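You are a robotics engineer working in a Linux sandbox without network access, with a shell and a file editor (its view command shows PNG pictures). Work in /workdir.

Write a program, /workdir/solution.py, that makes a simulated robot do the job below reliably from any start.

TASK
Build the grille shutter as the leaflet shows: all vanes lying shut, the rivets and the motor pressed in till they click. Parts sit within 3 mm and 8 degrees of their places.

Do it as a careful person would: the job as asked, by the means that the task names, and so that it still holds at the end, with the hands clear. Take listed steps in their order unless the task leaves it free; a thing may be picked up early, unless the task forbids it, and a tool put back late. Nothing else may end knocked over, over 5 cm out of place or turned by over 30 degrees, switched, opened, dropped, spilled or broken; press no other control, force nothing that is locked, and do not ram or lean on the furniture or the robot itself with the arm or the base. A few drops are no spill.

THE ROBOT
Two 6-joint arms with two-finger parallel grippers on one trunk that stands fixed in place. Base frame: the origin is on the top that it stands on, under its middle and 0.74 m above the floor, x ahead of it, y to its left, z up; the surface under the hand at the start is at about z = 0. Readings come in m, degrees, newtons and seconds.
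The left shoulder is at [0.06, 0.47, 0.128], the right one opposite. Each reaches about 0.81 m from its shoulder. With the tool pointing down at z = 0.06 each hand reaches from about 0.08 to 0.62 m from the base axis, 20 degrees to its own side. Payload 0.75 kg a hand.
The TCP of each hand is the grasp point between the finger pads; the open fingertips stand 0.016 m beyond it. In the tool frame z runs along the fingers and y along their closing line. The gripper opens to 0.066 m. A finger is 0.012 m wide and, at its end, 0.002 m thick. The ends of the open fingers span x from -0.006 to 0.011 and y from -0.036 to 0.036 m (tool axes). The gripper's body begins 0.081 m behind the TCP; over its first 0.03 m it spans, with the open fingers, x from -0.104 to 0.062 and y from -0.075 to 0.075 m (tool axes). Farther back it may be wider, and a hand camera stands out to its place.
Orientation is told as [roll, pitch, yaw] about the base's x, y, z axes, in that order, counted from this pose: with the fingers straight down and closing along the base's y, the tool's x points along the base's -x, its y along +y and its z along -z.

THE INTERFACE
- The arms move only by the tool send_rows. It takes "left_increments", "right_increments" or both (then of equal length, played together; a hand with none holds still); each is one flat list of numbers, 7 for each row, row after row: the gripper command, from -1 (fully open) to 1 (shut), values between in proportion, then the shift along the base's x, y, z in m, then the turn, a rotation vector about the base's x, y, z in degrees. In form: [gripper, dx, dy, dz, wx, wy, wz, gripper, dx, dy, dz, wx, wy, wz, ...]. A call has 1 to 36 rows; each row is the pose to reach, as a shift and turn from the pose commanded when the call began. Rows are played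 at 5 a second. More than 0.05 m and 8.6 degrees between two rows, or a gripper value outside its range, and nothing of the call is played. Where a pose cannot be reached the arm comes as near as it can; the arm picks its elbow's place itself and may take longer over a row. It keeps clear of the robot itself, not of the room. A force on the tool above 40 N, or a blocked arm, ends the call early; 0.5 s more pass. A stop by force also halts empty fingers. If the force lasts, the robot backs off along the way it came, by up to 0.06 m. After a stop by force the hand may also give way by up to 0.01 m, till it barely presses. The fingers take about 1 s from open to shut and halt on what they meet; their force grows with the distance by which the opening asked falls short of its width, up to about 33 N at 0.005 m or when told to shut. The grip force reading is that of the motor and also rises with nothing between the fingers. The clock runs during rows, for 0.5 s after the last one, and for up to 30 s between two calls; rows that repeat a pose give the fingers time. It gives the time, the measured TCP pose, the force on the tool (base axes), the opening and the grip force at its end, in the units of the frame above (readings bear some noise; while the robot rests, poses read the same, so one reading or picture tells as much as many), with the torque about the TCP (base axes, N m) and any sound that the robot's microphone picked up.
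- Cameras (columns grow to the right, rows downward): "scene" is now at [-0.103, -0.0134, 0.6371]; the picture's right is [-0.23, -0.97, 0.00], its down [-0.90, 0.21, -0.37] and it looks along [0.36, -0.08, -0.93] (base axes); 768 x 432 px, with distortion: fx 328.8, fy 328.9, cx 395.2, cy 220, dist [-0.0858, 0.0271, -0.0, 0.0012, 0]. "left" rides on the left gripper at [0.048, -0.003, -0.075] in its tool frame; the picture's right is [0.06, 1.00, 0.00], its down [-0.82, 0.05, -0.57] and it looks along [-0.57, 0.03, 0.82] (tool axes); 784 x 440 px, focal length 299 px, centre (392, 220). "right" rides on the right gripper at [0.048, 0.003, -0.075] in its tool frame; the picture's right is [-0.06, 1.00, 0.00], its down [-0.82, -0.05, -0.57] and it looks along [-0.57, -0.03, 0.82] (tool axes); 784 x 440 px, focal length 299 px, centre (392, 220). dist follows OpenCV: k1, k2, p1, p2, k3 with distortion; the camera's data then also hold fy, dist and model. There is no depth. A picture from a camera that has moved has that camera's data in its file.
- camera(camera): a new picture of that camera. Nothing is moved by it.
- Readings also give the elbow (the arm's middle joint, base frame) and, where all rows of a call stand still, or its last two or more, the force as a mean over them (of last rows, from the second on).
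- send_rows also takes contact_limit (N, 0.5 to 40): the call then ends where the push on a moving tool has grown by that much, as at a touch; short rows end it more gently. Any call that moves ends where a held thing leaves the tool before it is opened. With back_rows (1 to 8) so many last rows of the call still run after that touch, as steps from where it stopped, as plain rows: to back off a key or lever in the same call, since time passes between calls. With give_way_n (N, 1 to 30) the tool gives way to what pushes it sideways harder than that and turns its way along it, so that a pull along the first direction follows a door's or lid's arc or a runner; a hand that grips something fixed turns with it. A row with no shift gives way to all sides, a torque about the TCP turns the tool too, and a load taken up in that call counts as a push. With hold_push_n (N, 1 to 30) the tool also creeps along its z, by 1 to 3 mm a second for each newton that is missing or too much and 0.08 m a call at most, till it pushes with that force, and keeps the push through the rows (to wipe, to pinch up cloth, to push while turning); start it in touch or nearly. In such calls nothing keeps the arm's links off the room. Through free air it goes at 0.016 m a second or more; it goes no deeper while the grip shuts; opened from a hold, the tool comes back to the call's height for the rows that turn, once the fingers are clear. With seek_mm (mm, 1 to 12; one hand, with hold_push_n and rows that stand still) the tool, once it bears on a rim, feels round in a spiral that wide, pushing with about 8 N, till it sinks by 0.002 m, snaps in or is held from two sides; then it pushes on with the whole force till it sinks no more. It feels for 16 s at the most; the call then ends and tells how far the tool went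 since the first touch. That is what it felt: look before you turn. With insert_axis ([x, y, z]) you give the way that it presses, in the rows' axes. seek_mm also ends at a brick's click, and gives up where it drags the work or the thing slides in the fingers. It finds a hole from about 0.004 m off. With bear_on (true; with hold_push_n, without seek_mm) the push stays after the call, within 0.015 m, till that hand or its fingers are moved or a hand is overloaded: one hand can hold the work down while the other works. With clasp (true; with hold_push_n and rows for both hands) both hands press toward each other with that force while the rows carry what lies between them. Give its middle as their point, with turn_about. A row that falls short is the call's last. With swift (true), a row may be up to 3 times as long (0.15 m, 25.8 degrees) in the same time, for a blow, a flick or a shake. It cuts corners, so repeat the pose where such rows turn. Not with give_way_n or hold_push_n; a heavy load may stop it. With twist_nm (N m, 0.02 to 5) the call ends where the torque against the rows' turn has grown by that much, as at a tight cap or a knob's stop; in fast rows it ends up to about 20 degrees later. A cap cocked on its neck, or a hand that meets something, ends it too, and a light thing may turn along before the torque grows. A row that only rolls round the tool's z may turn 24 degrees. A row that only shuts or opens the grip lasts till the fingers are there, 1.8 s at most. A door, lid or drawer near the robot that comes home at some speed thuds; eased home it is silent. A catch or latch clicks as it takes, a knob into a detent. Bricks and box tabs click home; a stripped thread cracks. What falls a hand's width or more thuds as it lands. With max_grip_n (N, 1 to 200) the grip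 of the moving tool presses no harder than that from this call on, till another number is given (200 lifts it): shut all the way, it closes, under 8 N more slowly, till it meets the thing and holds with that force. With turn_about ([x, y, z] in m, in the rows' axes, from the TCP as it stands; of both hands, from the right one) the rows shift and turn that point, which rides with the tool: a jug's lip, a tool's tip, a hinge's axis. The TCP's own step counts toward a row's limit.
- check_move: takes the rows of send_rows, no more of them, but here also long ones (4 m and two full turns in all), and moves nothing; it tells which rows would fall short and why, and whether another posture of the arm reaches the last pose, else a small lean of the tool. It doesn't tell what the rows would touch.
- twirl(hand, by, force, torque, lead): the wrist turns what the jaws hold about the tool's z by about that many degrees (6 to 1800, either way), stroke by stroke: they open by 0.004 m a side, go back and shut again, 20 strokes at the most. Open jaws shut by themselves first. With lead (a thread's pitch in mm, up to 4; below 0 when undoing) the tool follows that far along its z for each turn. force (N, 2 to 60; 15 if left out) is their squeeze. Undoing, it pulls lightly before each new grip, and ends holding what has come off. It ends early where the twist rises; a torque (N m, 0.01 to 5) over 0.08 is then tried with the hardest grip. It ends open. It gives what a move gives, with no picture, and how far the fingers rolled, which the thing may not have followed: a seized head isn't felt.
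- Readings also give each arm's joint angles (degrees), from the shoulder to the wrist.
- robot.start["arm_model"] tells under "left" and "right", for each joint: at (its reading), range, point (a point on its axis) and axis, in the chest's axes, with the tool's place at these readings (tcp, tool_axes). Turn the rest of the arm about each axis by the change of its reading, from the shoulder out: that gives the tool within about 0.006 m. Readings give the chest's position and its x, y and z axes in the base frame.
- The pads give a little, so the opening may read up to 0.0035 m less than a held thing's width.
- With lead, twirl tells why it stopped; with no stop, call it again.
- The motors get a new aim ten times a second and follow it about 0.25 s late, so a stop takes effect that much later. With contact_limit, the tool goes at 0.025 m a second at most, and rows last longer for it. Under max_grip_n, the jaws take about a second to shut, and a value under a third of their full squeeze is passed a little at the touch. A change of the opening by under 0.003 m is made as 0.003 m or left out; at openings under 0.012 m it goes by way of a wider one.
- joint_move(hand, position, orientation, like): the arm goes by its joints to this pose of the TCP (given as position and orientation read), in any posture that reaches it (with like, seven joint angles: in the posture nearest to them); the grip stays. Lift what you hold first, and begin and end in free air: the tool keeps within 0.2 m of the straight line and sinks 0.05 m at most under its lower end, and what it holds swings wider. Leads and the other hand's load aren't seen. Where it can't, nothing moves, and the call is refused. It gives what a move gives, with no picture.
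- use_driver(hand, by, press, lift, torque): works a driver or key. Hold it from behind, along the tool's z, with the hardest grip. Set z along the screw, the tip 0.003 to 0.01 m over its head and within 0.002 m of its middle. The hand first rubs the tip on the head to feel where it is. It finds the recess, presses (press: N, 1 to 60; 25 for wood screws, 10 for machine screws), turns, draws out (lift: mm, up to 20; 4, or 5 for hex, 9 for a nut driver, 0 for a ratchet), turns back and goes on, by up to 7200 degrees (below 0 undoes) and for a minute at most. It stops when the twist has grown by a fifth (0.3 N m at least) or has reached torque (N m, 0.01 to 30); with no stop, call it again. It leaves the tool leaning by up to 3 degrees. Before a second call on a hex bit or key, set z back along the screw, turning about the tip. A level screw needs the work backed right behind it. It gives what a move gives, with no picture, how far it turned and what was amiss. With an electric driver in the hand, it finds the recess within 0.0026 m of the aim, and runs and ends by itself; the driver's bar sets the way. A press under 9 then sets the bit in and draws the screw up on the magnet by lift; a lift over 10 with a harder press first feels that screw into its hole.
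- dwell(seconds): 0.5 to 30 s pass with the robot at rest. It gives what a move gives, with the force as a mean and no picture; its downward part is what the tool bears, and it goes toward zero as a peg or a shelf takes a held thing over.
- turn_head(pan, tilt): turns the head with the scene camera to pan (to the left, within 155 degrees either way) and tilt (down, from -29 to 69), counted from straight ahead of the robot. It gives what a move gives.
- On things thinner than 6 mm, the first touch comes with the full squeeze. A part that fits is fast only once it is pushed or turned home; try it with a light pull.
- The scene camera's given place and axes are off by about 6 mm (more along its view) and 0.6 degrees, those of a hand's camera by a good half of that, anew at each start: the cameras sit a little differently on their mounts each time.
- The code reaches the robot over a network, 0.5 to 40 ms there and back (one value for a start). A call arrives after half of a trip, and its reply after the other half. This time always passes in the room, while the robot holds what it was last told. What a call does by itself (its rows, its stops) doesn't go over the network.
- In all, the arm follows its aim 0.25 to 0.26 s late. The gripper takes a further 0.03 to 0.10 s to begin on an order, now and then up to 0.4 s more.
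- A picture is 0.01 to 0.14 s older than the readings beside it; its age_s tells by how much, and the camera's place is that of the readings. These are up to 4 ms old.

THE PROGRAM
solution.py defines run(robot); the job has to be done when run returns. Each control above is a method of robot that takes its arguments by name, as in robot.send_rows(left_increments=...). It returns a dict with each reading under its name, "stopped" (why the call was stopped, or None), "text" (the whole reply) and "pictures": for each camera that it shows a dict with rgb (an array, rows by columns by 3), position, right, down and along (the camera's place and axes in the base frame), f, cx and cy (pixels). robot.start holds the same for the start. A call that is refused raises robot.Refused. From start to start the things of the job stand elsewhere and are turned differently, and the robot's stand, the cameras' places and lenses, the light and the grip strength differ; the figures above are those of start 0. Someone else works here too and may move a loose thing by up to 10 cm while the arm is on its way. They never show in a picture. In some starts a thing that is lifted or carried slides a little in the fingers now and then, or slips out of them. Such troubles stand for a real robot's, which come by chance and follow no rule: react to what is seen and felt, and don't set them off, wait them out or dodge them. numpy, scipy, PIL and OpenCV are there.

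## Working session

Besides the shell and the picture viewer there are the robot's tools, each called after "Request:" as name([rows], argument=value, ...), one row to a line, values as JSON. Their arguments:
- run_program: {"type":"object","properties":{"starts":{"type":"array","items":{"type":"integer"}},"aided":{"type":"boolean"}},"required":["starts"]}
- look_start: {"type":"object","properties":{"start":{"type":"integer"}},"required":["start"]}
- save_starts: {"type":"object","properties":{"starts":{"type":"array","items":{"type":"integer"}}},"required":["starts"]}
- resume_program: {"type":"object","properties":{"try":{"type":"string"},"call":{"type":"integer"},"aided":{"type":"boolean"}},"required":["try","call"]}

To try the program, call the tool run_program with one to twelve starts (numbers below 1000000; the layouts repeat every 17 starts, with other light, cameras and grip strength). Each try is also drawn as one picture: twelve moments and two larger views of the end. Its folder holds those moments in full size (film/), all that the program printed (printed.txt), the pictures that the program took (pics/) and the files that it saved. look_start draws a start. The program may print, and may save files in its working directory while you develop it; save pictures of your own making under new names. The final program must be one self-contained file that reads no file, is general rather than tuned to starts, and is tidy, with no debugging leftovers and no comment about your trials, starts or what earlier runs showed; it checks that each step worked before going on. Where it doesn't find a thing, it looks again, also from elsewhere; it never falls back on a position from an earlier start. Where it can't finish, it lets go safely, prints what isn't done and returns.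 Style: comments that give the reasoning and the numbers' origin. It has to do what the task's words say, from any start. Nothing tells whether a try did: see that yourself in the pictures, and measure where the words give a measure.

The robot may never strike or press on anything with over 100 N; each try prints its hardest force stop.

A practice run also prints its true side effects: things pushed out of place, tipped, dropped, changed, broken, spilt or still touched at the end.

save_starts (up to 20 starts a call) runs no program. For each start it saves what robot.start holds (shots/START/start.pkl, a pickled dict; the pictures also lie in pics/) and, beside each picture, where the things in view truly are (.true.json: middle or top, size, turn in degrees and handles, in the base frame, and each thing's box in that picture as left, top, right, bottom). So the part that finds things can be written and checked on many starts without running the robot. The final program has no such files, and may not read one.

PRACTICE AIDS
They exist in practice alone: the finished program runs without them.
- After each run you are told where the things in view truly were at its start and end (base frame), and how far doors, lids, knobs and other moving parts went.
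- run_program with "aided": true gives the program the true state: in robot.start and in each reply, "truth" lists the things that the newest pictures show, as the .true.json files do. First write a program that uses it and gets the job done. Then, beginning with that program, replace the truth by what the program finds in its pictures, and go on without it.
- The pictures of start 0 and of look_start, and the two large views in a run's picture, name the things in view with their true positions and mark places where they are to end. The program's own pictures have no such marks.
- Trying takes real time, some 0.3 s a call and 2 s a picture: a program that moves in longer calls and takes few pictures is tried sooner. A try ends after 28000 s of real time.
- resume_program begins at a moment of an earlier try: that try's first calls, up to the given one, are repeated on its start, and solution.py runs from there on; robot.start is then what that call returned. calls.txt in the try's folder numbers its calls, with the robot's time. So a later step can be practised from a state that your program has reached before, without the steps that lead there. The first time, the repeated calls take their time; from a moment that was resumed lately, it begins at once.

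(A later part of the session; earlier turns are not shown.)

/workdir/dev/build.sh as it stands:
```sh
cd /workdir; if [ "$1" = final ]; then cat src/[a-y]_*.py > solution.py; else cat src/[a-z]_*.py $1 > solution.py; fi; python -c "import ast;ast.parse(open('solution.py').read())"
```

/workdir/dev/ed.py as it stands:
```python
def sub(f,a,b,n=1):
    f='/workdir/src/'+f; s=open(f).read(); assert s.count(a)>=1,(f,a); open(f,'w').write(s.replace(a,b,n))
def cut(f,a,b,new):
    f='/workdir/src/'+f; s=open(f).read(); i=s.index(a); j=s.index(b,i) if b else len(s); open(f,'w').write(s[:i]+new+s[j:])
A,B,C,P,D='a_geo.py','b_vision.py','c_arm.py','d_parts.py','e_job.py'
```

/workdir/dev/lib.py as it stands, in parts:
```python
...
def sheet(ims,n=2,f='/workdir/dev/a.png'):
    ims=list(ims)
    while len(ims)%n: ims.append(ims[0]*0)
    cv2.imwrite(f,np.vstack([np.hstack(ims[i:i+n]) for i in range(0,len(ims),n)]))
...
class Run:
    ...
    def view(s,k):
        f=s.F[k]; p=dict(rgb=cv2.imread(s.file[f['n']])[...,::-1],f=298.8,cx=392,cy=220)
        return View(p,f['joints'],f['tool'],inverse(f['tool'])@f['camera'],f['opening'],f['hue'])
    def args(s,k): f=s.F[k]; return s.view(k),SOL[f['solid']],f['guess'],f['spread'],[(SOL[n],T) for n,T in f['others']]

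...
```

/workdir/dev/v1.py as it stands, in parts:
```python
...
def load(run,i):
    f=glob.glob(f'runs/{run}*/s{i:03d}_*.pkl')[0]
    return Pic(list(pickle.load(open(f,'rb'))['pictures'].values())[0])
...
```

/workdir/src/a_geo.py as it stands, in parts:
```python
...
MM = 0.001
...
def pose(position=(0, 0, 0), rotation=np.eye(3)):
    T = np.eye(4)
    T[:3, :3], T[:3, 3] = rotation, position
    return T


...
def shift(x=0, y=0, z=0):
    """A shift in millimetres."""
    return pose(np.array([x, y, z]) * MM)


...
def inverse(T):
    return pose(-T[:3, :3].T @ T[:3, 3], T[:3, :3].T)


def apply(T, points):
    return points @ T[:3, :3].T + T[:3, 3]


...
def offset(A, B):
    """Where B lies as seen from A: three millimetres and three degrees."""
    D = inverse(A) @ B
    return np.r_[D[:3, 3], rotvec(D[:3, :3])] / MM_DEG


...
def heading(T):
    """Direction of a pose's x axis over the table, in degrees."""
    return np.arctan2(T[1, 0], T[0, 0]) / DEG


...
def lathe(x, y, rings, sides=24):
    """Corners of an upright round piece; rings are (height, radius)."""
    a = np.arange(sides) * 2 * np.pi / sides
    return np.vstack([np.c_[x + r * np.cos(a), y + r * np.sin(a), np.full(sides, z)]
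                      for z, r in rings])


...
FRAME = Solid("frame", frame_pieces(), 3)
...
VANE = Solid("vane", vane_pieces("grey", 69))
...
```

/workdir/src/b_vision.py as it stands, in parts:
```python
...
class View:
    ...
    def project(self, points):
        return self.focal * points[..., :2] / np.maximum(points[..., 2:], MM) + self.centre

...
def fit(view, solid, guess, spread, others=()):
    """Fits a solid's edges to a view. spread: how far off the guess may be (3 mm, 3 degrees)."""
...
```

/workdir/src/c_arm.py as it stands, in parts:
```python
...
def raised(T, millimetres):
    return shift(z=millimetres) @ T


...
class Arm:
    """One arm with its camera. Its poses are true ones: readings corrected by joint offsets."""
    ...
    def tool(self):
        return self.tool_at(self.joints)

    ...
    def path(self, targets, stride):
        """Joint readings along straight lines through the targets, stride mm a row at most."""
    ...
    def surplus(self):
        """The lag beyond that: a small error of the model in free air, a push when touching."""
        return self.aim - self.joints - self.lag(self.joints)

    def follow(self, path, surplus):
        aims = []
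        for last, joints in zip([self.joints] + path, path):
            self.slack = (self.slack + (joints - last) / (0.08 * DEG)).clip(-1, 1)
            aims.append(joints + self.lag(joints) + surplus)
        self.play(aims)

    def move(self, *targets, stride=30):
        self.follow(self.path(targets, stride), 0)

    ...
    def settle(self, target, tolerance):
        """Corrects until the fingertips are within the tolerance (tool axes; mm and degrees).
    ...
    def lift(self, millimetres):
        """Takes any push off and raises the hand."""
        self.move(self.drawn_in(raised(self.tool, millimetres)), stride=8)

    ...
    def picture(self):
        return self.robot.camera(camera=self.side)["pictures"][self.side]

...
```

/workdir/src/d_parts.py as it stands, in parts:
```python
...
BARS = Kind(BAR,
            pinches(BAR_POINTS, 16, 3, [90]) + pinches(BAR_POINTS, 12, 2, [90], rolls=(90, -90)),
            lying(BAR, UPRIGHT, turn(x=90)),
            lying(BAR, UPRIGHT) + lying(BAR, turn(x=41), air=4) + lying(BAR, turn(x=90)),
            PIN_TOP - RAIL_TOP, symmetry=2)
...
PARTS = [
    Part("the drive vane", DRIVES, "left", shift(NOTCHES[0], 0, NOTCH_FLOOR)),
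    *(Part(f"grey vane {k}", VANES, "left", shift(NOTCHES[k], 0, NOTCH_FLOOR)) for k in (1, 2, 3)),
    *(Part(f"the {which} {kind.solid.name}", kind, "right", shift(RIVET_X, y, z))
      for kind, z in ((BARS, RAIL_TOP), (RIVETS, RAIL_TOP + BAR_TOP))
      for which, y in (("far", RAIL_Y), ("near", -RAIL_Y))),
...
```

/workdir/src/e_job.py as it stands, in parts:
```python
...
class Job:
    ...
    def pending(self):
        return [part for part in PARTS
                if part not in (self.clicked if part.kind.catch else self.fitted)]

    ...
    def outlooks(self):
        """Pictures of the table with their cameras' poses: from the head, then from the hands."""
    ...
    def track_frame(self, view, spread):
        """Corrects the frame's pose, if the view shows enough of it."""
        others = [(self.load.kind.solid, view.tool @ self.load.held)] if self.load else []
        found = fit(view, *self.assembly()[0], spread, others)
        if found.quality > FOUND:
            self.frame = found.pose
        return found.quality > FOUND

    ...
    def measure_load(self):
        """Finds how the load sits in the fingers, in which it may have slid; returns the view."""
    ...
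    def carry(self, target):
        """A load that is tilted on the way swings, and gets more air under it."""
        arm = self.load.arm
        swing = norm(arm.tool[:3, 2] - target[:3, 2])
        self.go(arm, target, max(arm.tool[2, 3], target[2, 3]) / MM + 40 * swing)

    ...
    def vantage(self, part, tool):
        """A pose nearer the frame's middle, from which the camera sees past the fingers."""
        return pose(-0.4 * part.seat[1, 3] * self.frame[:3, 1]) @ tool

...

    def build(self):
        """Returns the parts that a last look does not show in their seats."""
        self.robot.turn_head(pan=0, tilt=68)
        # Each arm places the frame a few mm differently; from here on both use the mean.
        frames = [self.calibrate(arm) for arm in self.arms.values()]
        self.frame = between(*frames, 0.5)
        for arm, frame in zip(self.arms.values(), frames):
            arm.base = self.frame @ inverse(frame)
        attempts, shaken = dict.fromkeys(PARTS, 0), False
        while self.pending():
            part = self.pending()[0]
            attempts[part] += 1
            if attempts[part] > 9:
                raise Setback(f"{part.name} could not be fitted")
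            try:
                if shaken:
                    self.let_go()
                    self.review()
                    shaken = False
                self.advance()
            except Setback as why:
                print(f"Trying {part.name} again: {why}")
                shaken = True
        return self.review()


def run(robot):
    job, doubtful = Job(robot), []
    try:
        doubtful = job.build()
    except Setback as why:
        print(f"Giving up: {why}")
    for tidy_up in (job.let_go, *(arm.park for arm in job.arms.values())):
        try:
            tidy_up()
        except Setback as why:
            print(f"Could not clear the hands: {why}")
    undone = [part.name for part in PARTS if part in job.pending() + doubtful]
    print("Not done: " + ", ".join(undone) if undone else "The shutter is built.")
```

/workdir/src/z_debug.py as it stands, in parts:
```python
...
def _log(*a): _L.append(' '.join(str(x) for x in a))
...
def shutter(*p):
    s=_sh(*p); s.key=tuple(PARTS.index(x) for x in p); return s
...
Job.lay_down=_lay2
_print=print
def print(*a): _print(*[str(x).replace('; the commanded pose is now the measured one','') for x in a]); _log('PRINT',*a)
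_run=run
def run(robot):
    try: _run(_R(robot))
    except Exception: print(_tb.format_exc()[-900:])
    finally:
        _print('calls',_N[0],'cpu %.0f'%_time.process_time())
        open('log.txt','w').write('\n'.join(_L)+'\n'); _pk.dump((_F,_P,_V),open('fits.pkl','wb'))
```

View /workdir/dev/a.png

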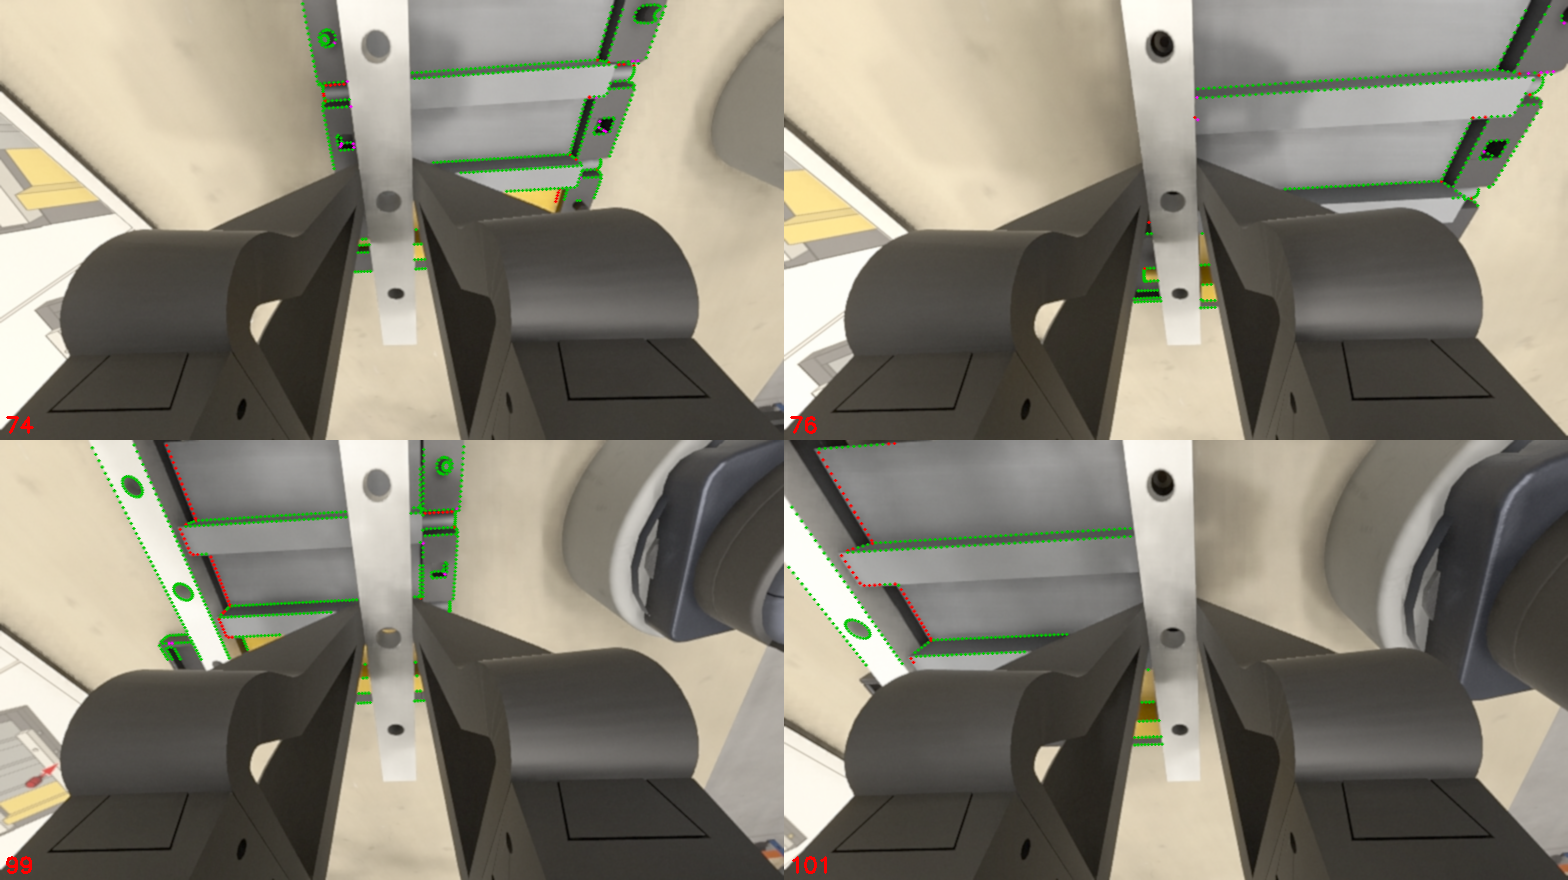

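```bash
cd /workdir; cat > dev/q4.py <<'E'
exec(open('/workdir/dev/lib.py').read())
import re
for d in ['021_start11','021_start1','021_start5','021_start13']:
  r=Run(d); L=open(r.d+'/log.txt').read()
  print(d)
  ks=[(int(k),w) for k,w in re.findall(r'F(\d+) pic\d+ (track_frame<\w+|sight_frame<views)',L)]
  for k,w in ks:
    key=r.F[k]['solid']
    if len(key) not in (4,5,6) or k>103: continue
    v,S,g,sp,o=r.args(k); T=r.F[k]['pose']; parts=[PARTS[i] for i in key]
    oo=o+[(p.kind.solid,T@p.seat) for p in parts]
    f=fit(v,FRAME,T,(.7,.7,.5,.15,.15,.3),oo)
    vs=[]
    for p in parts[1:4]:
        ff=fit(v,VANE,f.pose@p.seat,(1,1.5,.2,.1,.1,.3),o+[(shutter(*[q for q in parts if q is not p]),f.pose)]); vs.append(offset(f.pose@p.seat,ff.pose)[:2].round(1) if ff.quality>.6 else None)
    print(k,w[12:],len(key),'z%.0f'%(v.tool[2,3]*1e3),(T[:3,3]*1e3).round(1),'%.1f'%heading(T),'| frame only q%.2f'%f.quality,(f.pose[:3,3]*1e3).round(1),'%.1f'%heading(f.pose),*vs)
E
python dev/q4.py
```

```text
021_start11
74 measure 4 z84 [169.2 -49.9  -0.4] -104.9 | frame only q0.93 [169.2 -50.1  -0.4] -104.9 [-0.2 -0.2] [-0.4  0.2] None
76 measure 4 z53 [168.8 -49.3  -0.5] -104.8 | frame only q0.96 [168.8 -49.5  -0.5] -104.8 [-0.3 -0.3] [-0.2 -0.1] None
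79 measure 4 z84 [168.9 -50.   -0.3] -104.9 | frame only q0.95 [168.8 -50.1  -0.3] -104.9 [-0.2 -0.2] [-0.4  0.3] None
81 measure 4 z52 [168.8 -49.5  -0.6] -104.9 | frame only q0.96 [168.7 -49.7  -0.6] -104.8 [-0.3 -0.3] [-0.2  0. ] None
84 measure 4 z83 [168.9 -49.8  -0.3] -104.9 | frame only q0.94 [168.9 -50.1  -0.3] -104.9 [-0.3 -0.1] [-0.4  0.3] None
86 measure 4 z53 [169.3 -49.4  -0.3] -104.9 | frame only q0.94 [169.3 -49.6  -0.3] -104.9 [-0.4 -0.2] [-0.2  0. ] None
88 set_in 4 z81 [169.1 -50.2  -0.3] -105.0 | frame only q0.69 [169.  -50.5  -0.2] -105.0 [-0.4 -0.1] [-0.3  0.2] None
94 measure 5 z86 [168.9 -44.7  -0.6] -106.2 | frame only q0.92 [168.8 -44.8  -0.6] -106.1 [-0.1  0.9] [-0.3  0.3] None
95 views 5 z183 [169.2 -44.3   0.1] -106.1 | frame only q0.91 [169.3 -44.2  -0.2] -106.1 [-0.2 -0.3] [-0.4 -0.2] [ 0.5 -0.8]
99 measure 5 z89 [168.6 -44.6  -0.6] -106.1 | frame only q0.95 [168.5 -44.7  -0.6] -106.1 [-0.1  0.9] [-0.3  0.8] None
101 measure 5 z56 [168.9 -44.8  -0.8] -106.3 | frame only q0.00 [168.9 -44.8  -0.8] -106.3 [0.1 1. ] [0.  0.8] None
021_start1
71 measure 4 z87 [196.2 -45.6  -0.2] -104.3 | frame only q0.94 [196.2 -45.7  -0.1] -104.3 [0.2 0.5] [-0.3  0.3] None
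73 measure 4 z55 [196.  -45.3  -0.6] -104.3 | frame only q0.97 [195.9 -45.4  -0.5] -104.3 [0.2 0.6] [-0.1  0.1] None
75 set_in 4 z81 [196.  -45.3  -0.3] -104.3 | frame only q0.69 [195.9 -45.5  -0.2] -104.2 [0.2 0.3] [-0.3  0.4] None
80 measure 5 z84 [196.  -45.3  -0.7] -104.3 | frame only q0.95 [196.  -45.5  -0.3] -104.3 [0.2 0.8] [-0.2  0.5] [ 0.4 -0.1]
82 measure 5 z55 [196.1 -45.5  -0.7] -104.4 | frame only q0.00 [196.1 -45.5  -0.7] -104.4 None [0.  0.7] None
84 set_in 5 z85 [195.9 -45.4  -0.7] -104.2 | frame only q0.59 [192.9 -44.7  -0.9] -104.2 [0.2 3.4] [-0.1  3.5] None
89 measure 6 z108 [195.9 -45.1  -0.4] -104.2 | frame only q0.98 [196.1 -45.4  -0.5] -104.2 [-0.   0.6] [-0.2  0.6] [0.4 0.6]
91 measure 6 z78 [196.  -45.   -0.4] -104.4 | frame only q0.98 [196.6 -45.3  -0.8] -104.1 [0.  0.4] [0.  0.2] None
93 set_in 6 z91 [195.7 -44.9  -0.9] -104.3 | frame only q0.97 [196.  -45.1  -1. ] -104.2 [0.  0.7] [-0.1  0.7] [0.5 0.7]
021_start5
86 measure 4 z84 [200.9 -40.3  -0.1] -91.5 | frame only q0.93 [200.9 -40.4  -0.2] -91.5 [-0.2 -0.4] [-0.1 -0.8] None
88 measure 4 z53 [200.4 -40.1  -0.3] -91.5 | frame only q1.00 [200.3 -40.1  -0.5] -91.6 [-0.4 -0.6] [-0.  -0.1] None
90 set_in 4 z78 [200.4 -40.   -0.1] -91.5 | frame only q0.65 [200.4 -40.2  -0.2] -91.5 [-0.3 -0.3] [-0.  -0.3] None
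95 measure 5 z83 [200.6 -40.2  -0.6] -91.3 | frame only q0.95 [200.7 -40.3  -0.7] -91.4 [-0.2  1.1] [-0.  -0.4] None
97 measure 5 z52 [200.2 -40.2  -0.3] -91.4 | frame only q0.00 [200.2 -40.2  -0.3] -91.4 [-0.1  0.3] [0.  0.7] None
99 set_in 5 z82 [200.5 -40.   -0.5] -91.5 | frame only q0.48 [197.6 -39.8  -1.4] -91.5 [-0.4  3. ] [0.1 1.4] None
021_start13
74 measure 4 z83 [186.4 -25.8   0. ] -120.1 | frame only q0.96 [186.4 -25.7   0. ] -120.1 [0.1 0.5] [0.2 0.1] None
76 measure 4 z54 [186.2 -26.    0.2] -120.2 | frame only q1.00 [186.1 -26.    0.1] -120.2 [-0.1  0.3] [-0.  -0.1] None
78 set_in 4 z82 [185.9 -25.9   0.1] -120.3 | frame only q0.68 [185.9 -25.8  -0. ] -120.3 [-0.1  0. ] [0.1 0. ] None
83 measure 5 z89 [186.3 -25.4  -0.4] -120.3 | frame only q0.96 [186.4 -25.3  -0.4] -120.3 [0.  1.1] [0.3 1.1] None
85 measure 5 z54 [185.8 -25.    0.5] -120.3 | frame only q0.00 [185.8 -25.    0.5] -120.3 [0. 1.] [0.1 1.5] [-0.   0.5]
87 set_in 5 z81 [186.5 -25.4  -0.1] -120.2 | frame only q0.54 [184.  -24.2  -0.9] -120.1 [-0.6  3.1] [-0.3  2.9] None
92 measure 6 z111 [186.  -25.9  -0.2] -120.3 | frame only q0.98 [186.2 -26.1  -0.3] -120.2 [-0.1  0.8] None [0.1 0.7]
94 measure 6 z80 [185.7 -26.   -0.2] -120.3 | frame only q0.94 [185.5 -26.4  -0.4] -120.2 [-0.4  1. ] None None
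96 set_in 6 z98 [186.3 -26.   -0.3] -120.2 | frame only q0.92 [186.6 -26.2  -0.5] -120.1 [-0.   0.9] None [0.3 0.7]
```

```bash
cd /workdir; sed -n '/^c266 /,/^c301 /p;/^c376 /,/^c428 /p' runs/021_start11/log.txt | grep -E "settle|lower" | cut -c1-130
```

```text
c267 t327 r follow<settle<insert 1 [232.5 -53.3  53. ] [-0.1  0.  75.3] F [0.1, 1.0, 2.0] w15.1 33.1 
c269 t328 r follow<settle<insert 1 [232.4 -53.9  49.1] [-0.3  0.6 75.3] F [-1.4, -4.0, -0.1] w15.1 32.7 
c270 t329 r follow<settle<insert 1 [232.6 -52.4  48. ] [-0.4  0.2 75.2] F [0.4, -0.3, 1.0] w15.1 32.9 
c271 t330 r follow<settle<insert 1 [231.7 -52.5  47.9] [-0.1  0.4 75.2] F [-2.1, -5.0, 1.0] w15.1 33.0 
c272 t331 r follow<lower<insert 3 [232.  -51.3  45.7] [-0.2 -0.2 75.2] F [0.2, -0.7, 13.7] w15.1 33.0 
c279 t336 r follow<settle<insert 1 [232.8 -53.2  52.2] [-0.3 -0.5 75.2] F [-1.1, 1.1, 2.7] w15.1 32.7 
c281 t338 r follow<settle<insert 1 [232.6 -53.2  50.6] [-0.2 -0.6 75.1] F [-0.3, 1.4, 2.3] w15.1 33.4 
c282 t338 r follow<settle<insert 1 [230.7 -52.9  47.8] [-0.2 -0.1 75.3] F [-2.0, -3.7, 0.6] w15.1 33.5 
c283 t339 r follow<settle<insert 1 [230.3 -52.   48.2] [-0.2 -0.3 75.4] F [-3.1, -6.0, -1.0] w15.1 33.0 
c284 t340 r follow<settle<insert 1 [231.9 -52.8  48.7] [-0.7 -0.1 75.5] F [-1.5, -6.3, -0.1] w15.1 33.4 
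c285 t341 r follow<lower<insert 3 [231.6 -51.4  45.9] [-0.4 -0.7 75.3] F [-0.4, 0.0, 14.9] w15.1 32.7 
c292 t346 r follow<settle<insert 1 [233.2 -54.8  52.8] [-0.1 -1.1 75. ] F [0.2, 1.9, 1.6] w15.1 33.2 
c294 t348 r follow<settle<insert 1 [230.8 -54.5  49.2] [-0.2 -0.6 75.5] F [-0.1, -3.7, 0.2] w15.1 33.1 
c295 t348 r follow<settle<insert 1 [231.5 -52.5  48. ] [-0.7 -1.2 75.6] F [1.2, 2.3, 1.2] w15.1 32.6 
c296 t349 r follow<settle<insert 1 [231.1 -54.   48.3] [-0.6 -0.6 75.3] F [-1.4, -4.9, -1.5] w15.1 33.2 
c297 t350 r follow<settle<insert 1 [231.1 -53.9  49. ] [-0.6 -0.6 75.3] F [-2.2, -6.0, -1.3] w15.1 33.7 
c298 t351 r follow<settle<insert 1 [232.9 -52.9  50.2] [-1.  -0.9 74.8] F [-1.9, -5.9, -0.6] w15.1 32.8 
c299 t351 r follow<settle<insert 1 [232.3 -53.6  50.2] [-1.  -0.7 74.8] F [-0.5, -4.6, -1.0] w15.1 32.6 
c300 t353 r follow<lower<insert 4 [232.1 -53.9  39.5] [-0.6 -0.9 75.1] F [0.2, 2.2, 2.2] w15.1 32.4 
c301 t354 r follow<lower<insert 1 [232.1 -54.1  38.2] [-0.6 -0.8 75.1] F [-0.6, -0.5, 2.6] w15.1 33.3 
c377 t448 r follow<settle<insert 1 [112.  -13.9  55.5] [-0.5  0.5 74.2] F [1.1, 1.2, 1.6] w15.1 33.2 
c379 t450 r follow<settle<insert 1 [112.9 -15.5  50.5] [-0.8  0.2 73.8] F [0.4, 2.3, 1.4] w15.1 32.9 
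c380 t451 r follow<settle<insert 1 [112.2 -16.4  49.6] [-0.7  0.6 73.8] F [-0.2, -4.7, -0.4] w15.1 32.5 
c381 t451 r follow<settle<insert 1 [111.9 -13.2  51.3] [-0.5 -0.  74. ] F [-1.6, -6.8, -0.9] w15.1 32.9 
c382 t452 r follow<settle<insert 1 [112.8 -12.6  52.4] [-0.4 -0.1 74. ] F [-0.4, -0.6, -0.1] w15.1 33.0 
c383 t453 r follow<settle<insert 1 [112.8 -15.2  50.7] [-0.6  0.5 73.9] F [-0.2, 1.9, 1.1] w15.1 33.0 
c384 t454 r follow<settle<insert 1 [112.8 -15.6  50.5] [-0.7  0.6 73.9] F [-0.3, -2.4, 2.2] w15.1 33.4 
c385 t454 r follow<settle<insert 1 [112.8 -15.2  50.4] [-0.6  0.5 73.9] F [-1.0, -0.4, 1.6] w15.1 32.6 
c386 t455 r follow<settle<insert 1 [112.7 -14.5  48.3] [-0.5 -0.  73.9] F [0.2, 2.6, 0.6] w15.1 33.4 
c387 t456 r follow<settle<insert 1 [113.1 -14.   52.4] [-0.7  0.3 73.9] F [-1.4, -6.6, 0.0] w15.1 32.7 
c388 t457 r follow<settle<insert 1 [113.6 -14.8  49.7] [-0.7  0.3 74. ] F [-0.2, 2.4, 1.8] w15.1 32.8 
c389 t458 r follow<lower<insert 3 [113.5 -13.8  46.8] [-0.4 -0.2 73.7] F [-0.3, -2.6, 7.7] w15.1 33.0 
c396 t463 r follow<settle<insert 1 [111.8 -14.3  53.7] [-0.6  0.1 74.3] F [0.8, 1.1, 1.5] w15.1 32.6 
c398 t464 r follow<settle<insert 1 [113.8 -14.7  50.8] [-0.6 -0.1 73.8] F [0.3, 2.7, 2.2] w15.1 32.9 
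c399 t465 r follow<settle<insert 1 [112.9 -14.7  50.4] [-0.1 -0.1 73.5] F [-0.4, 2.3, 0.6] w15.1 33.0 
c400 t466 r follow<lower<insert 3 [113.5 -13.9  46.6] [-0.1 -0.2 73.7] F [-1.8, -2.9, 9.2] w15.1 32.6 
c407 t472 r follow<settle<insert 1 [111.4 -14.6  53.9] [-0.6  0.3 73.9] F [1.0, 1.6, 1.5] w15.1 32.8 
c409 t473 r follow<settle<insert 1 [113.6 -15.9  51.3] [-0.3  0.6 73.3] F [-0.5, 0.4, 1.6] w15.1 33.2 
c410 t474 r follow<settle<insert 1 [113.8 -15.4  50.6] [-0.2  0.4 73.6] F [0.6, -0.4, 1.4] w15.1 33.2 
c411 t475 r follow<settle<insert 1 [113.8 -15.5  50.5] [-0.2  0.4 73.6] F [-0.6, -0.3, 1.7] w15.1 33.0 
c412 t475 r follow<settle<insert 1 [112.1 -14.8  50.3] [ 0.3  0.2 74. ] F [-0.3, -0.2, 1.7] w15.1 33.9 
c413 t476 r follow<settle<insert 1 [112.1 -15.   50.2] [ 0.3  0.3 74. ] F [-1.0, 0.4, 0.2] w15.1 32.3 
c414 t477 r follow<lower<insert 3 [113.4 -13.8  45.8] [-0.5 -0.  73.6] F [0.4, -1.5, 9.6] w15.1 33.1 
c421 t483 r follow<settle<insert 1 [110.2 -11.5  55.2] [-0.5  1.1 74.2] F [-0.1, 0.7, 1.6] w15.1 32.8 
c422 t483 r follow<settle<insert 1 [111.1 -12.4  51.9] [-0.8  0.9 74. ] F [0.7, 2.7, 1.7] w15.1 33.4 
c424 t485 r follow<settle<insert 1 [115.7 -13.2  50.4] [-0.8  0.8 73.4] F [0.1, 2.6, 0.8] w15.1 33.2 
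c425 t485 r follow<settle<insert 1 [114.5 -12.9  50.4] [-0.3  0.9 73.4] F [0.1, 3.2, 1.4] w15.1 33.1 
c426 t486 r follow<settle<insert 1 [113.9 -13.   50.1] [-0.3  0.8 73.5] F [0.5, 0.6, 1.1] w15.1 32.7 
c427 t487 r follow<settle<insert 1 [112.5 -12.8  50.2] [-0.3  0.9 73.6] F [0.3, 0.9, 0.1] w15.1 32.7 
c428 t488 r follow<lower<insert 3 [112.8 -11.9  47.7] [-0.2  0.6 73.7] F [-0.3, -2.5, 12.8] w15.1 32.8 
```

```bash
cd /workdir; cat > dev/q5.py <<'E'
exec(open('/workdir/dev/lib.py').read())
r=Run('021_start11'); ims=[]
for k,kf in ((75,76),(77,76),(87,86),(89,88),(100,101),(102,101),(112,111),(117,116)):
    v=r.view(k); T=r.F[kf]['pose']; B_=r.F[k]['pose']
    c=min((v.project(apply(inverse(v.camera)@B_,np.array([x,0,12])*MM)) for x in (-44,44)),key=lambda p:p[1])
    x0,y0=int(c[0])-28,max(0,int(c[1])-28); z=7
    im=cv2.resize((255*(v.picture['rgb'][y0:y0+56,x0:x0+56,::-1]/255.)**.5).astype(np.uint8),None,fx=z,fy=z,interpolation=cv2.INTER_CUBIC)
    def ring(T,x,y,zz,rad,col):
        p=v.project(apply(inverse(v.camera)@T,lathe(x,y,[(zz,rad)])*MM))
        for u in p: cv2.circle(im,tuple(np.rint((u-(x0,y0)+.5)*z).astype(int)),1,col,-1)
    for y in (-62,62):
        for x in (29,-59): ring(T,x,y,25.6,2.85,(0,255,0)); ring(T,x,y,28.5,1.5,(0,255,255))
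    for x in (-44,44): ring(B_,x,0,12,3.55,(255,0,0)); ring(B_,x,0,0,3.55,(0,0,255))
    cv2.putText(im,str(k),(5,25),0,.7,(0,0,255),2); ims.append(im)
sheet(ims,4)
E
python dev/q5.py
```

```text
(no output)
```

View /workdir/dev/a.png

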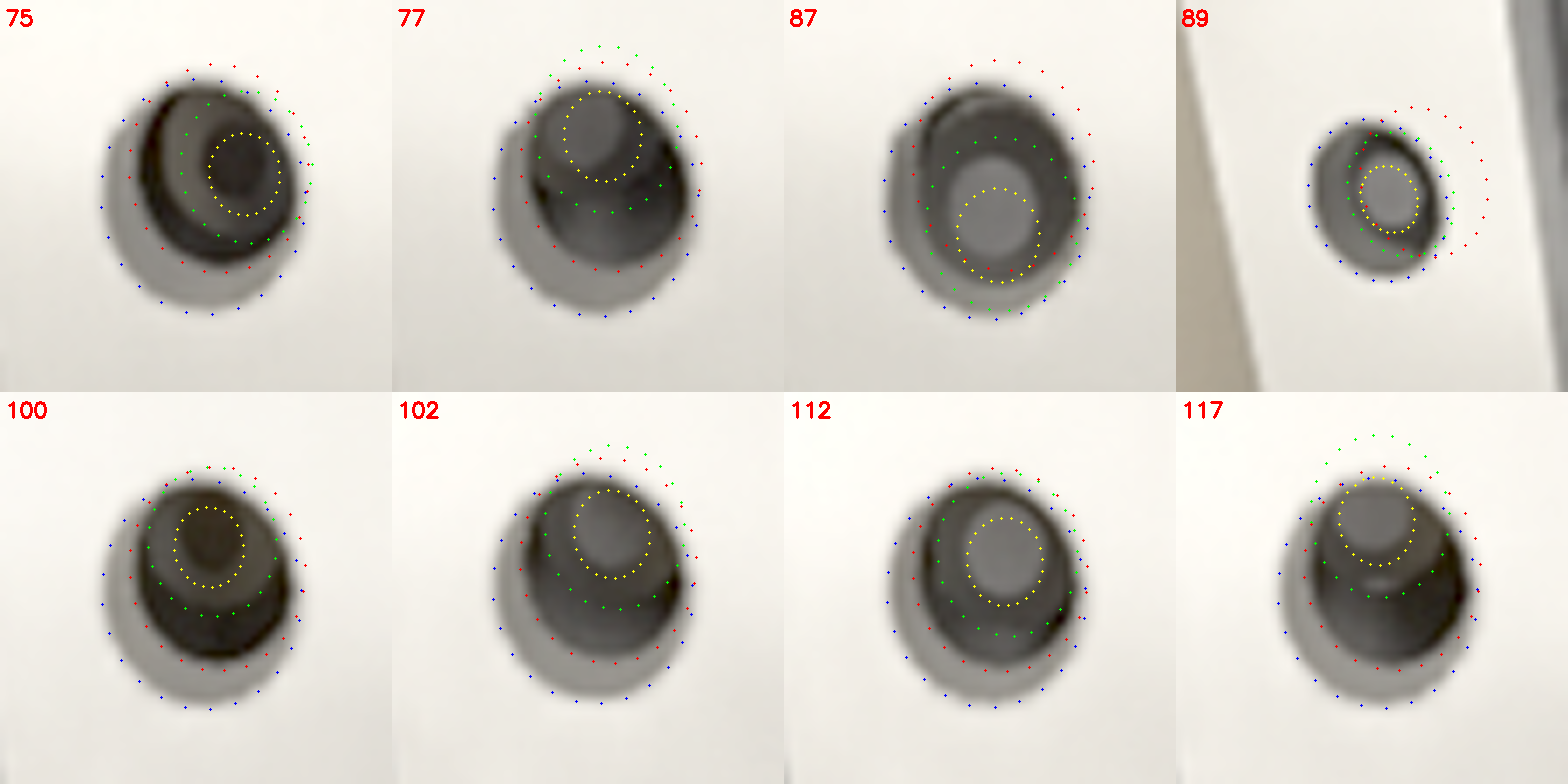

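```bash
cd /workdir; cat > dev/q6.py <<'E'
exec(open('/workdir/dev/lib.py').read())
for d in sorted(glob.glob('runs/02[01]_start*')+glob.glob('runs/019_start*')):
  P=pickle.load(open(d+'/fits.pkl','rb'))[1]
  for a,b in zip(P,P[1:]):
    if 'lower<insert' in b['who'] and b['F'][2]>6:
        F=np.array(b['F']); R=b['T'][:3,:3]; f=R.T@F[:3]; m=R.T@F[3:]; m0=R.T@np.array(a['F'][3:])
        print(d[5:],b['n'],b['side'][0],(b['T'][:3,3]*1e3).round(0),'moved',offset(a['T'],b['T']).round(1),'f',f.round(1),'m',m.round(2),'contact x %.0f'%(-1e3*m[1]/f[2]))
E
python dev/q6.py; grep -c "lower<insert" runs/02[01]*/log.txt | head -20
```

```text
019_start0 135 l [159. -11.  35.] moved [-0.9  0.9  5.8  0.3 -0.3  0.2] f [ 0.2 -2.4 -7.5] m [-0.1   0.16 -0.04] contact x 21
019_start0 302 r [112.   8.  38.] moved [-1.  -0.1  2.6  0.3 -0.  -0.1] f [-0.1  0.5 -6.8] m [0.02 0.18 0.06] contact x 26
020_start10 467 r [276.  65.  50.] moved [-0.2  0.6  0.3 -0.4 -0.2  0.1] f [-4.9  9.  -7.6] m [0.18 0.2  0.01] contact x 26
020_start10 488 r [274.  65.  50.] moved [ 0.1  2.3  1.4 -0.6 -0.8 -0. ] f [ -4.    6.9 -10. ] m [ 0.15  0.32 -0.05] contact x 32
020_start10 528 r [274.  67.  50.] moved [ 0.1  1.9  3.9 -0.8  0.3 -0. ] f [-5.1 10.5 -7.1] m [0.09 0.16 0.02] contact x 23
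020_start10 529 r [274.  66.  50.] moved [-0.  -0.7 -0.   0.  -0.   0.3] f [-4.8  8.5 -7.9] m [ 0.08  0.23 -0.02] contact x 29
020_start10 544 r [275.  65.  50.] moved [-0.3  2.3  1.6 -0.8 -0.3 -0.1] f [ -4.    6.4 -12.4] m [ 0.25  0.34 -0.  ] contact x 27
020_start13 247 r [245. -47.  47.] moved [-0.3  0.8  3.  -0.5 -0.6  0.2] f [  0.5   0.5 -14.8] m [-0.11  0.32 -0.03] contact x 22
020_start13 257 r [245. -47.  46.] moved [-1.   0.8  5.1  0.3 -0.  -0.4] f [  0.4  -0.4 -11.7] m [-0.02  0.29  0.1 ] contact x 25
020_start13 272 r [245. -46.  48.] moved [-3.6  0.8  3.1 -0.4 -1.1 -0.1] f [  0.1   0.1 -11.5] m [0.08 0.37 0.07] contact x 32
020_start13 283 r [245. -47.  47.] moved [-0.2  1.2  4.4 -0.3 -0.4  0.1] f [ -0.6  -0.5 -13.8] m [-0.03  0.36  0.05] contact x 26
020_start13 293 r [245. -47.  46.] moved [-1.3  0.2  5.8 -0.1 -0.8 -0.1] f [ -0.   -0.8 -13.4] m [-0.06  0.37 -0.11] contact x 27
020_start2 292 r [244. -51.  46.] moved [-0.8  0.7  3.4 -0.9 -0.2  0.5] f [  0.6   0.6 -11. ] m [-0.04  0.39  0.06] contact x 35
020_start5 547 l [200. -89.  32.] moved [-0.6 -0.1  2.7  0.  -0.  -0. ] f [ 0.1 -6.5 -7.1] m [-0.15 -0.16  0.05] contact x -22
020_start5 668 l [264.  50.  41.] moved [-3.5 -0.6 10.   0.2  0.2  0.1] f [ 2.7 -0.5 -6.6] m [-0.11 -0.14 -0.  ] contact x -22
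020_start5 669 l [263.  50.  41.] moved [ 0.   0.1  0.3  0.4 -0.2  0. ] f [-2.4  0.4 -8.5] m [-0.15  0.01  0.13] contact x 1
020_start5 738 r [146. -36.  45.] moved [-0.6 -1.   2.8  0.1 -0.5 -0.1] f [  0.3   1.1 -12.5] m [0.02 0.39 0.02] contact x 31
020_start6 366 r [136.  11.  45.] moved [-2.1 -0.6  6.4 -0.1 -0.1  0.1] f [ -2.8   2.2 -15.2] m [0.1  0.46 0.06] contact x 31
020_start8 315 r [234. -41.  42.] moved [-1.   0.4  8.2  0.3 -0.  -0.3] f [ 0.4 -1.4 -7.9] m [-0.12  0.18 -0.04] contact x 22
020_start8 316 r [234. -41.  42.] moved [-0.1  0.1 -0.  -0.1 -0.1  0.1] f [  4.2   0.1 -11.4] m [ 0.02  0.02 -0.18] contact x 1
020_start8 363 r [116.  10.  43.] moved [-2.1  0.7  7.5 -0.  -0.3 -0. ] f [ -3.6  -0.3 -10.7] m [ 0.08  0.12 -0.1 ] contact x 12
020_start8 364 r [116.  10.  43.] moved [-0.   0.2  0.2  0.1 -0.  -0. ] f [ 7.  -0.6 -5.7] m [ 0.04  0.17 -0.03] contact x 29
020_start8 380 r [115.   9.  43.] moved [-0.1  0.1  0.2  0.3 -0.   0.1] f [ 3.1 -0.1 -8.2] m [ 0.03  0.22 -0.08] contact x 27
021_start11 272 r [232. -51.  46.] moved [-1.3 -0.   2.2  0.1 -0.6 -0.1] f [  0.6  -0.4 -13.7] m [-0.1   0.45 -0.01] contact x 33
021_start11 285 r [232. -51.  46.] moved [-1.3  0.7  2.9 -0.3 -0.6  0.2] f [ -0.1   0.3 -14.9] m [-0.15  0.4  -0.04] contact x 27
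021_start11 389 r [113. -14.  47.] moved [-1.   0.5  2.9 -0.3 -0.5  0.2] f [ 2.5 -0.5 -7.7] m [ 0.11 -0.08 -0.05] contact x -10
021_start11 400 r [113. -14.  47.] moved [-0.9 -0.3  3.8  0.  -0.1 -0.3] f [ 3.2  0.9 -9.2] m [0.09 0.03 0.11] contact x 3
021_start11 414 r [113. -14.  46.] moved [-1.6 -0.9  4.4  0.7 -0.4  0.4] f [ 1.3 -0.9 -9.6] m [ 0.04  0.04 -0.  ] contact x 4
021_start11 428 r [113. -12.  48.] moved [-1.   0.   2.5 -0.1 -0.3 -0.1] f [  2.6  -0.5 -12.8] m [0.04 0.38 0.1 ] contact x 29
runs/020_start1/log.txt:7
runs/020_start10/log.txt:23
runs/020_start11/log.txt:10
runs/020_start13/log.txt:17
runs/020_start2/log.txt:21
runs/020_start3/log.txt:16
runs/020_start5/log.txt:18
runs/020_start6/log.txt:17
runs/020_start8/log.txt:26
runs/020_start9/log.txt:14
runs/021_start1/log.txt:19
runs/021_start11/log.txt:16
runs/021_start13/log.txt:19
runs/021_start5/log.txt:18
```

```bash
cd /workdir; cat dev/x1.py | head -30; grep -n "CAL" runs/021_start11/log.txt | tail -9; sed -n 260,270p runs/021_start11/calls.txt | cut -c1-150
```

```text
def _run(robot):
    job=Job(robot); robot.turn_head(pan=0,tilt=68); L,R=job.arms['left'],job.arms['right']
    job.calibrate(L); job.calibrate(R); out={}
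    for part in (PARTS[6],PARTS[8],PARTS[4]):
        held=job.fetch(part,R); back=R.tool
        R.travel(pose((.2,-.02,.17))@turn(z=0)@DOWN,150)
        c=apply(R.tool@held,np.zeros(3))
        for spec in ((90,70,0,.17),(90,92,0,.17)):
            T=L.sighting(c,*spec)
            if L.reaches(T):
                L.travel(T,0); v=L.look(); fit(v,part.solid,R.tool@held,(8,8,8,2,2,2))
        L.move(shift(y=80,z=30)@L.tool); L.park()
        R.travel(back,100); R.move(raised(back,-CARRY+24)); R.settle(raised(back,-CARRY+23),(.4,.4,1,.5,.5,.5)); R.move(raised(back,-CARRY+3),stride=5); R.fingers(66); R.move(back)
    R.travel(pose((.2,0,.08))@DOWN); rng=np.random.default_rng(0); u0=R.aim; D=[]
    for mode,sig,n,rows in (('a',.5,70,1),('b',.5,50,4),('c',.12,50,1)):
        for i in range(n):
            u=u0+rng.standard_normal(6)*sig*DEG*[1,1.6,1.4,1,1,1]; R.play([u]*rows); D.append((mode,u-u0,R.joints-u0))
    _pk.dump(D,open('D.pkl','wb'))
45:  CAL worst 0.5 [-1.07  0.53 -0.34  1.22  2.48 -3.62] [ 48.35  -0.71 -75.53] rms [0.14 0.22 0.22 0.09 0.09 0.07]
53:  CAL worst 0.0 [-0.6  -0.06 -0.37  2.42  0.7  -0.31] [ 49.26   4.87 -77.35] rms [0.   0.   0.   0.01 0.   0.  ]
58:  CAL worst 0.1 [-0.45 -0.38 -0.04  2.17  0.67 -0.13] [ 49.33   4.7  -77.36] rms [0.1  0.09 0.01 0.08 0.02 0.04]
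63:  CAL worst 0.5 [-0.38 -0.33 -0.07  2.18  0.61 -0.02] [ 49.22   4.83 -77.39] rms [0.18 0.2  0.27 0.11 0.09 0.02]
68:  CAL worst 0.5 [-0.43 -0.25 -0.13  2.24  0.66 -0.2 ] [ 49.26   4.89 -77.4 ] rms [0.21 0.2  0.22 0.1  0.09 0.02]
73:  CAL worst 0.6 [-0.43 -0.19 -0.18  2.27  0.64 -0.31] [ 49.25   4.84 -77.42] rms [0.2  0.27 0.31 0.1  0.14 0.04]
78:  CAL worst 0.9 [-0.44 -0.2  -0.16  2.32  0.56 -0.27] [ 49.13   4.75 -77.47] rms [0.16 0.36 0.33 0.09 0.12 0.05]
83:  CAL worst 0.8 [-0.38 -0.15 -0.25  2.22  0.61 -0.1 ] [ 49.11   4.7  -77.5 ] rms [0.13 0.39 0.29 0.1  0.18 0.06]
88:  CAL worst 0.8 [-0.39 -0.19 -0.22  2.23  0.63 -0.09] [ 49.09   4.68 -77.51] rms [0.12 0.35 0.33 0.09 0.17 0.05]
260 317.8 s send_rows
261 319.4 s send_rows
262 321.3 s send_rows
263 324.2 s send_rows
264 325.0 s send_rows
265 325.0 s camera
266 326.4 s send_rows
267 327.1 s send_rows
268 327.2 s camera
269 328.4 s send_rows
270 329.1 s send_rows
```

```bash
cd /workdir; python - <<'E'
exec(open('dev/ed.py').read())
sub(D,'''    def build(self):
        """Returns the parts that a last look does not show in their seats."""
        self.robot.turn_head(pan=0, tilt=68)
''','''    def prepare(self):
        self.robot.turn_head(pan=0, tilt=68)
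''')
sub(D,'''            arm.base = self.frame @ inverse(frame)
''','''            arm.base = self.frame @ inverse(frame)

    def build(self):
        """Returns the parts that a last look does not show in their seats."""
''')
sub(D,'''        doubtful = job.build()''','''        job.prepare()
        doubtful = job.build()''')
sub('z_debug.py','_print=print\n','''_ST={}; _adv=Job.advance
def _adv2(s):
    ix=PARTS.index; _log('ADVANCE',_N[0],s.pending()[0].name)
    _ST[_N[0]]=_pk.dumps(dict(arms={k:{a:b for a,b in v.__dict__.items() if a!='robot'} for k,v in s.arms.items()},frame=s.frame,fitted=list(map(ix,s.fitted)),clicked=list(map(ix,s.clicked)),strays={ix(k):v for k,v in s.strays.items()},blocked=s.blocked))
    return _adv(s)
Job.advance=_adv2
def _resume(n,blob):
    st=_pk.loads(blob); _N[0]=n
    def init(s,robot,side): s.__dict__.update(st['arms'][side]); s.robot=robot
    def prepare(s):
        s.frame=st['frame']; s.fitted=[PARTS[i] for i in st['fitted']]; s.clicked=[PARTS[i] for i in st['clicked']]; s.strays={PARTS[i]:v for i,v in st['strays'].items()}; s.blocked=st['blocked']; next(s.outlooks())
    Arm.__init__=init; Job.prepare=prepare
_print=print
''')
sub('z_debug.py',"_pk.dump((_F,_P,_V),","_pk.dump((_F,_P,_V,_ST),")
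E
cat > dev/resume.py <<'E'
# resume.py RUN CALL [experiment.py]: debug build that goes on from an ADVANCE moment of that run
import pickle,sys,os
st=pickle.load(open(f'/workdir/runs/{sys.argv[1]}/fits.pkl','rb'))[3]; n=int(sys.argv[2])
open('/workdir/dev/state.py','w').write(f'\n_resume({n},{st[n]!r})\n')
os.system(f'sh /workdir/dev/build.sh "dev/state.py {" ".join(sys.argv[3:])}"')
E
cat > dev/x2.py <<'E'

_ins=Job.insert
def _ins2(self,part,seat):
    if part.kind is not BARS: return _ins(self,part,seat)
    load,arm,kind=self.load,self.load.arm,part.kind
    def target(h): return raised(self.frame@shift(*nudge)@seat@inverse(load.held),h)
    def where(): return offset(self.frame@part.seat,arm.tool@load.held@inverse(seat)@part.seat).round(1)
    for nudge in [(0,0),(1,0),(-1,0),(0,1),(0,-1),(1.7,0),(-1.7,0),(0,1.7),(0,-1.7),(2.4,.5),(-2.4,.5),(0,2.4)]:
        self.carry(self.vantage(part,target(kind.entry+38))); self.track_frame(self.measure_load(),(3,3,1,.3,.3,1))
        arm.move(target(kind.entry+9)); arm.settle(target(kind.entry+3),(.45,.6,1.5,.6,.6,.4))
        _log('TRIAL',nudge,where())
        for h in np.arange(kind.entry+2,1,-1.):
            arm.follow(arm.path([target(h)],4),arm.surplus()); w=where(); _log('STEP',h,w,_N[1]['right_force'],_N[1]['right_moment'])
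            if w[2]-h>2.2: break
        self.measure_load(); _log('END',where())
        arm.lift(kind.entry+10)
    raise SystemError
Job.insert=_ins2
E
sh dev/build.sh dev/x2.py
```

```text
(no output)
```

Request:
run_program(starts=[13], aided=true)

```text
start 13: the program ran to its end; ended at 443 s after 455 calls; force stops 0; side effects: sh keeper1 is still touched; picture: runs/022_start13/film.png
truly, at the start (base frame, m): shutter frame middle [0.2, -0.035, 0.015], turned -121.0 degrees; drive vane middle [0.216, 0.174, 0.009], turned -91.0 degrees; shutter vane middle [0.289, 0.271, 0.009], turned -63.0 degrees; shutter vane middle [0.038, 0.166, 0.009], turned -91.0 degrees; shutter vane middle [0.103, 0.247, 0.009], turned -90.0 degrees; keeper bar middle [-0.012, -0.305, 0.006], turned -107.0 degrees; keeper bar middle [0.109, -0.271, 0.006], turned -96.0 degrees; push rivet middle [0.205, -0.223, 0.022], turned -95.0 degrees; push rivet middle [0.202, -0.267, 0.022], turned -95.0 degrees; shutter motor middle [0.284, -0.255, 0.018], turned -68.0 degrees; leaflet middle [0.467, -0.016, 0.133], turned -86.0 degrees; rivet holder middle [0.203, -0.245, 0.013], turned -95.0 degrees; parts bin middle [0.49, 0.45, 0.063], turned -93.0 degrees
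truly, at the end (base frame, m): shutter frame middle [0.201, -0.041, 0.015], turned -122.0 degrees; drive vane middle [0.224, 0.021, 0.02], turned -122.0 degrees; shutter vane middle [0.172, -0.05, 0.02], turned -122.0 degrees; shutter vane middle [0.195, -0.013, 0.02], turned -122.0 degrees; shutter vane middle [0.149, -0.088, 0.02], turned -122.0 degrees; keeper bar middle [-0.012, -0.305, 0.006], turned -107.0 degrees; keeper bar middle [0.247, -0.053, 0.053], turned -122.0 degrees; push rivet middle [0.205, -0.223, 0.022], turned -95.0 degrees; push rivet middle [0.202, -0.267, 0.022], turned -95.0 degrees; shutter motor middle [0.284, -0.255, 0.018], turned -68.0 degrees; rivet holder middle [0.203, -0.245, 0.013], turned -95.0 degrees; leaflet middle [0.467, -0.016, 0.133], turned -86.0 degrees; parts bin middle [0.49, 0.45, 0.063], turned -93.0 degrees
Traceback (most recent call last):
  File "solution.py", line 1683, in run
    try: _run(_R(robot))
         ~~~~^^^^^^^^^^^
  File "solution.py", line 1584, in run
    doubtful = job.build()
  File "solution.py", line 1573, in build
    self.advance()
    ~~~~~~~~~~~~^^
  File "solution.py", line 1671, in _adv2
    return _adv(s)
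  File "solution.py", line 1545, in advance
    (self.press if pressing else self.fetch)(part)
    ~~~~~~~~~~~~~~~~~~~~~~~~~~~~~~~~~~~~~~~~^^^^^^
  File "solution.py", line 1492, in fetch
    return self.set_in(part, arm, *plan)
           ~~~~~~~~~~~^^^^^^^^^^^^^^^^^^
  File "solution.py", line 1505, in set_in
    self.insert(part, inverse(self.frame) @ end)
    ~~~~~~~~~~~^^^^^^^^^^^^^^^^^^^^^^^^^^^^^^^^^
  File "solution.py", line 1704, in _ins2
    raise SystemError
SystemError

calls 455 cpu 47
```

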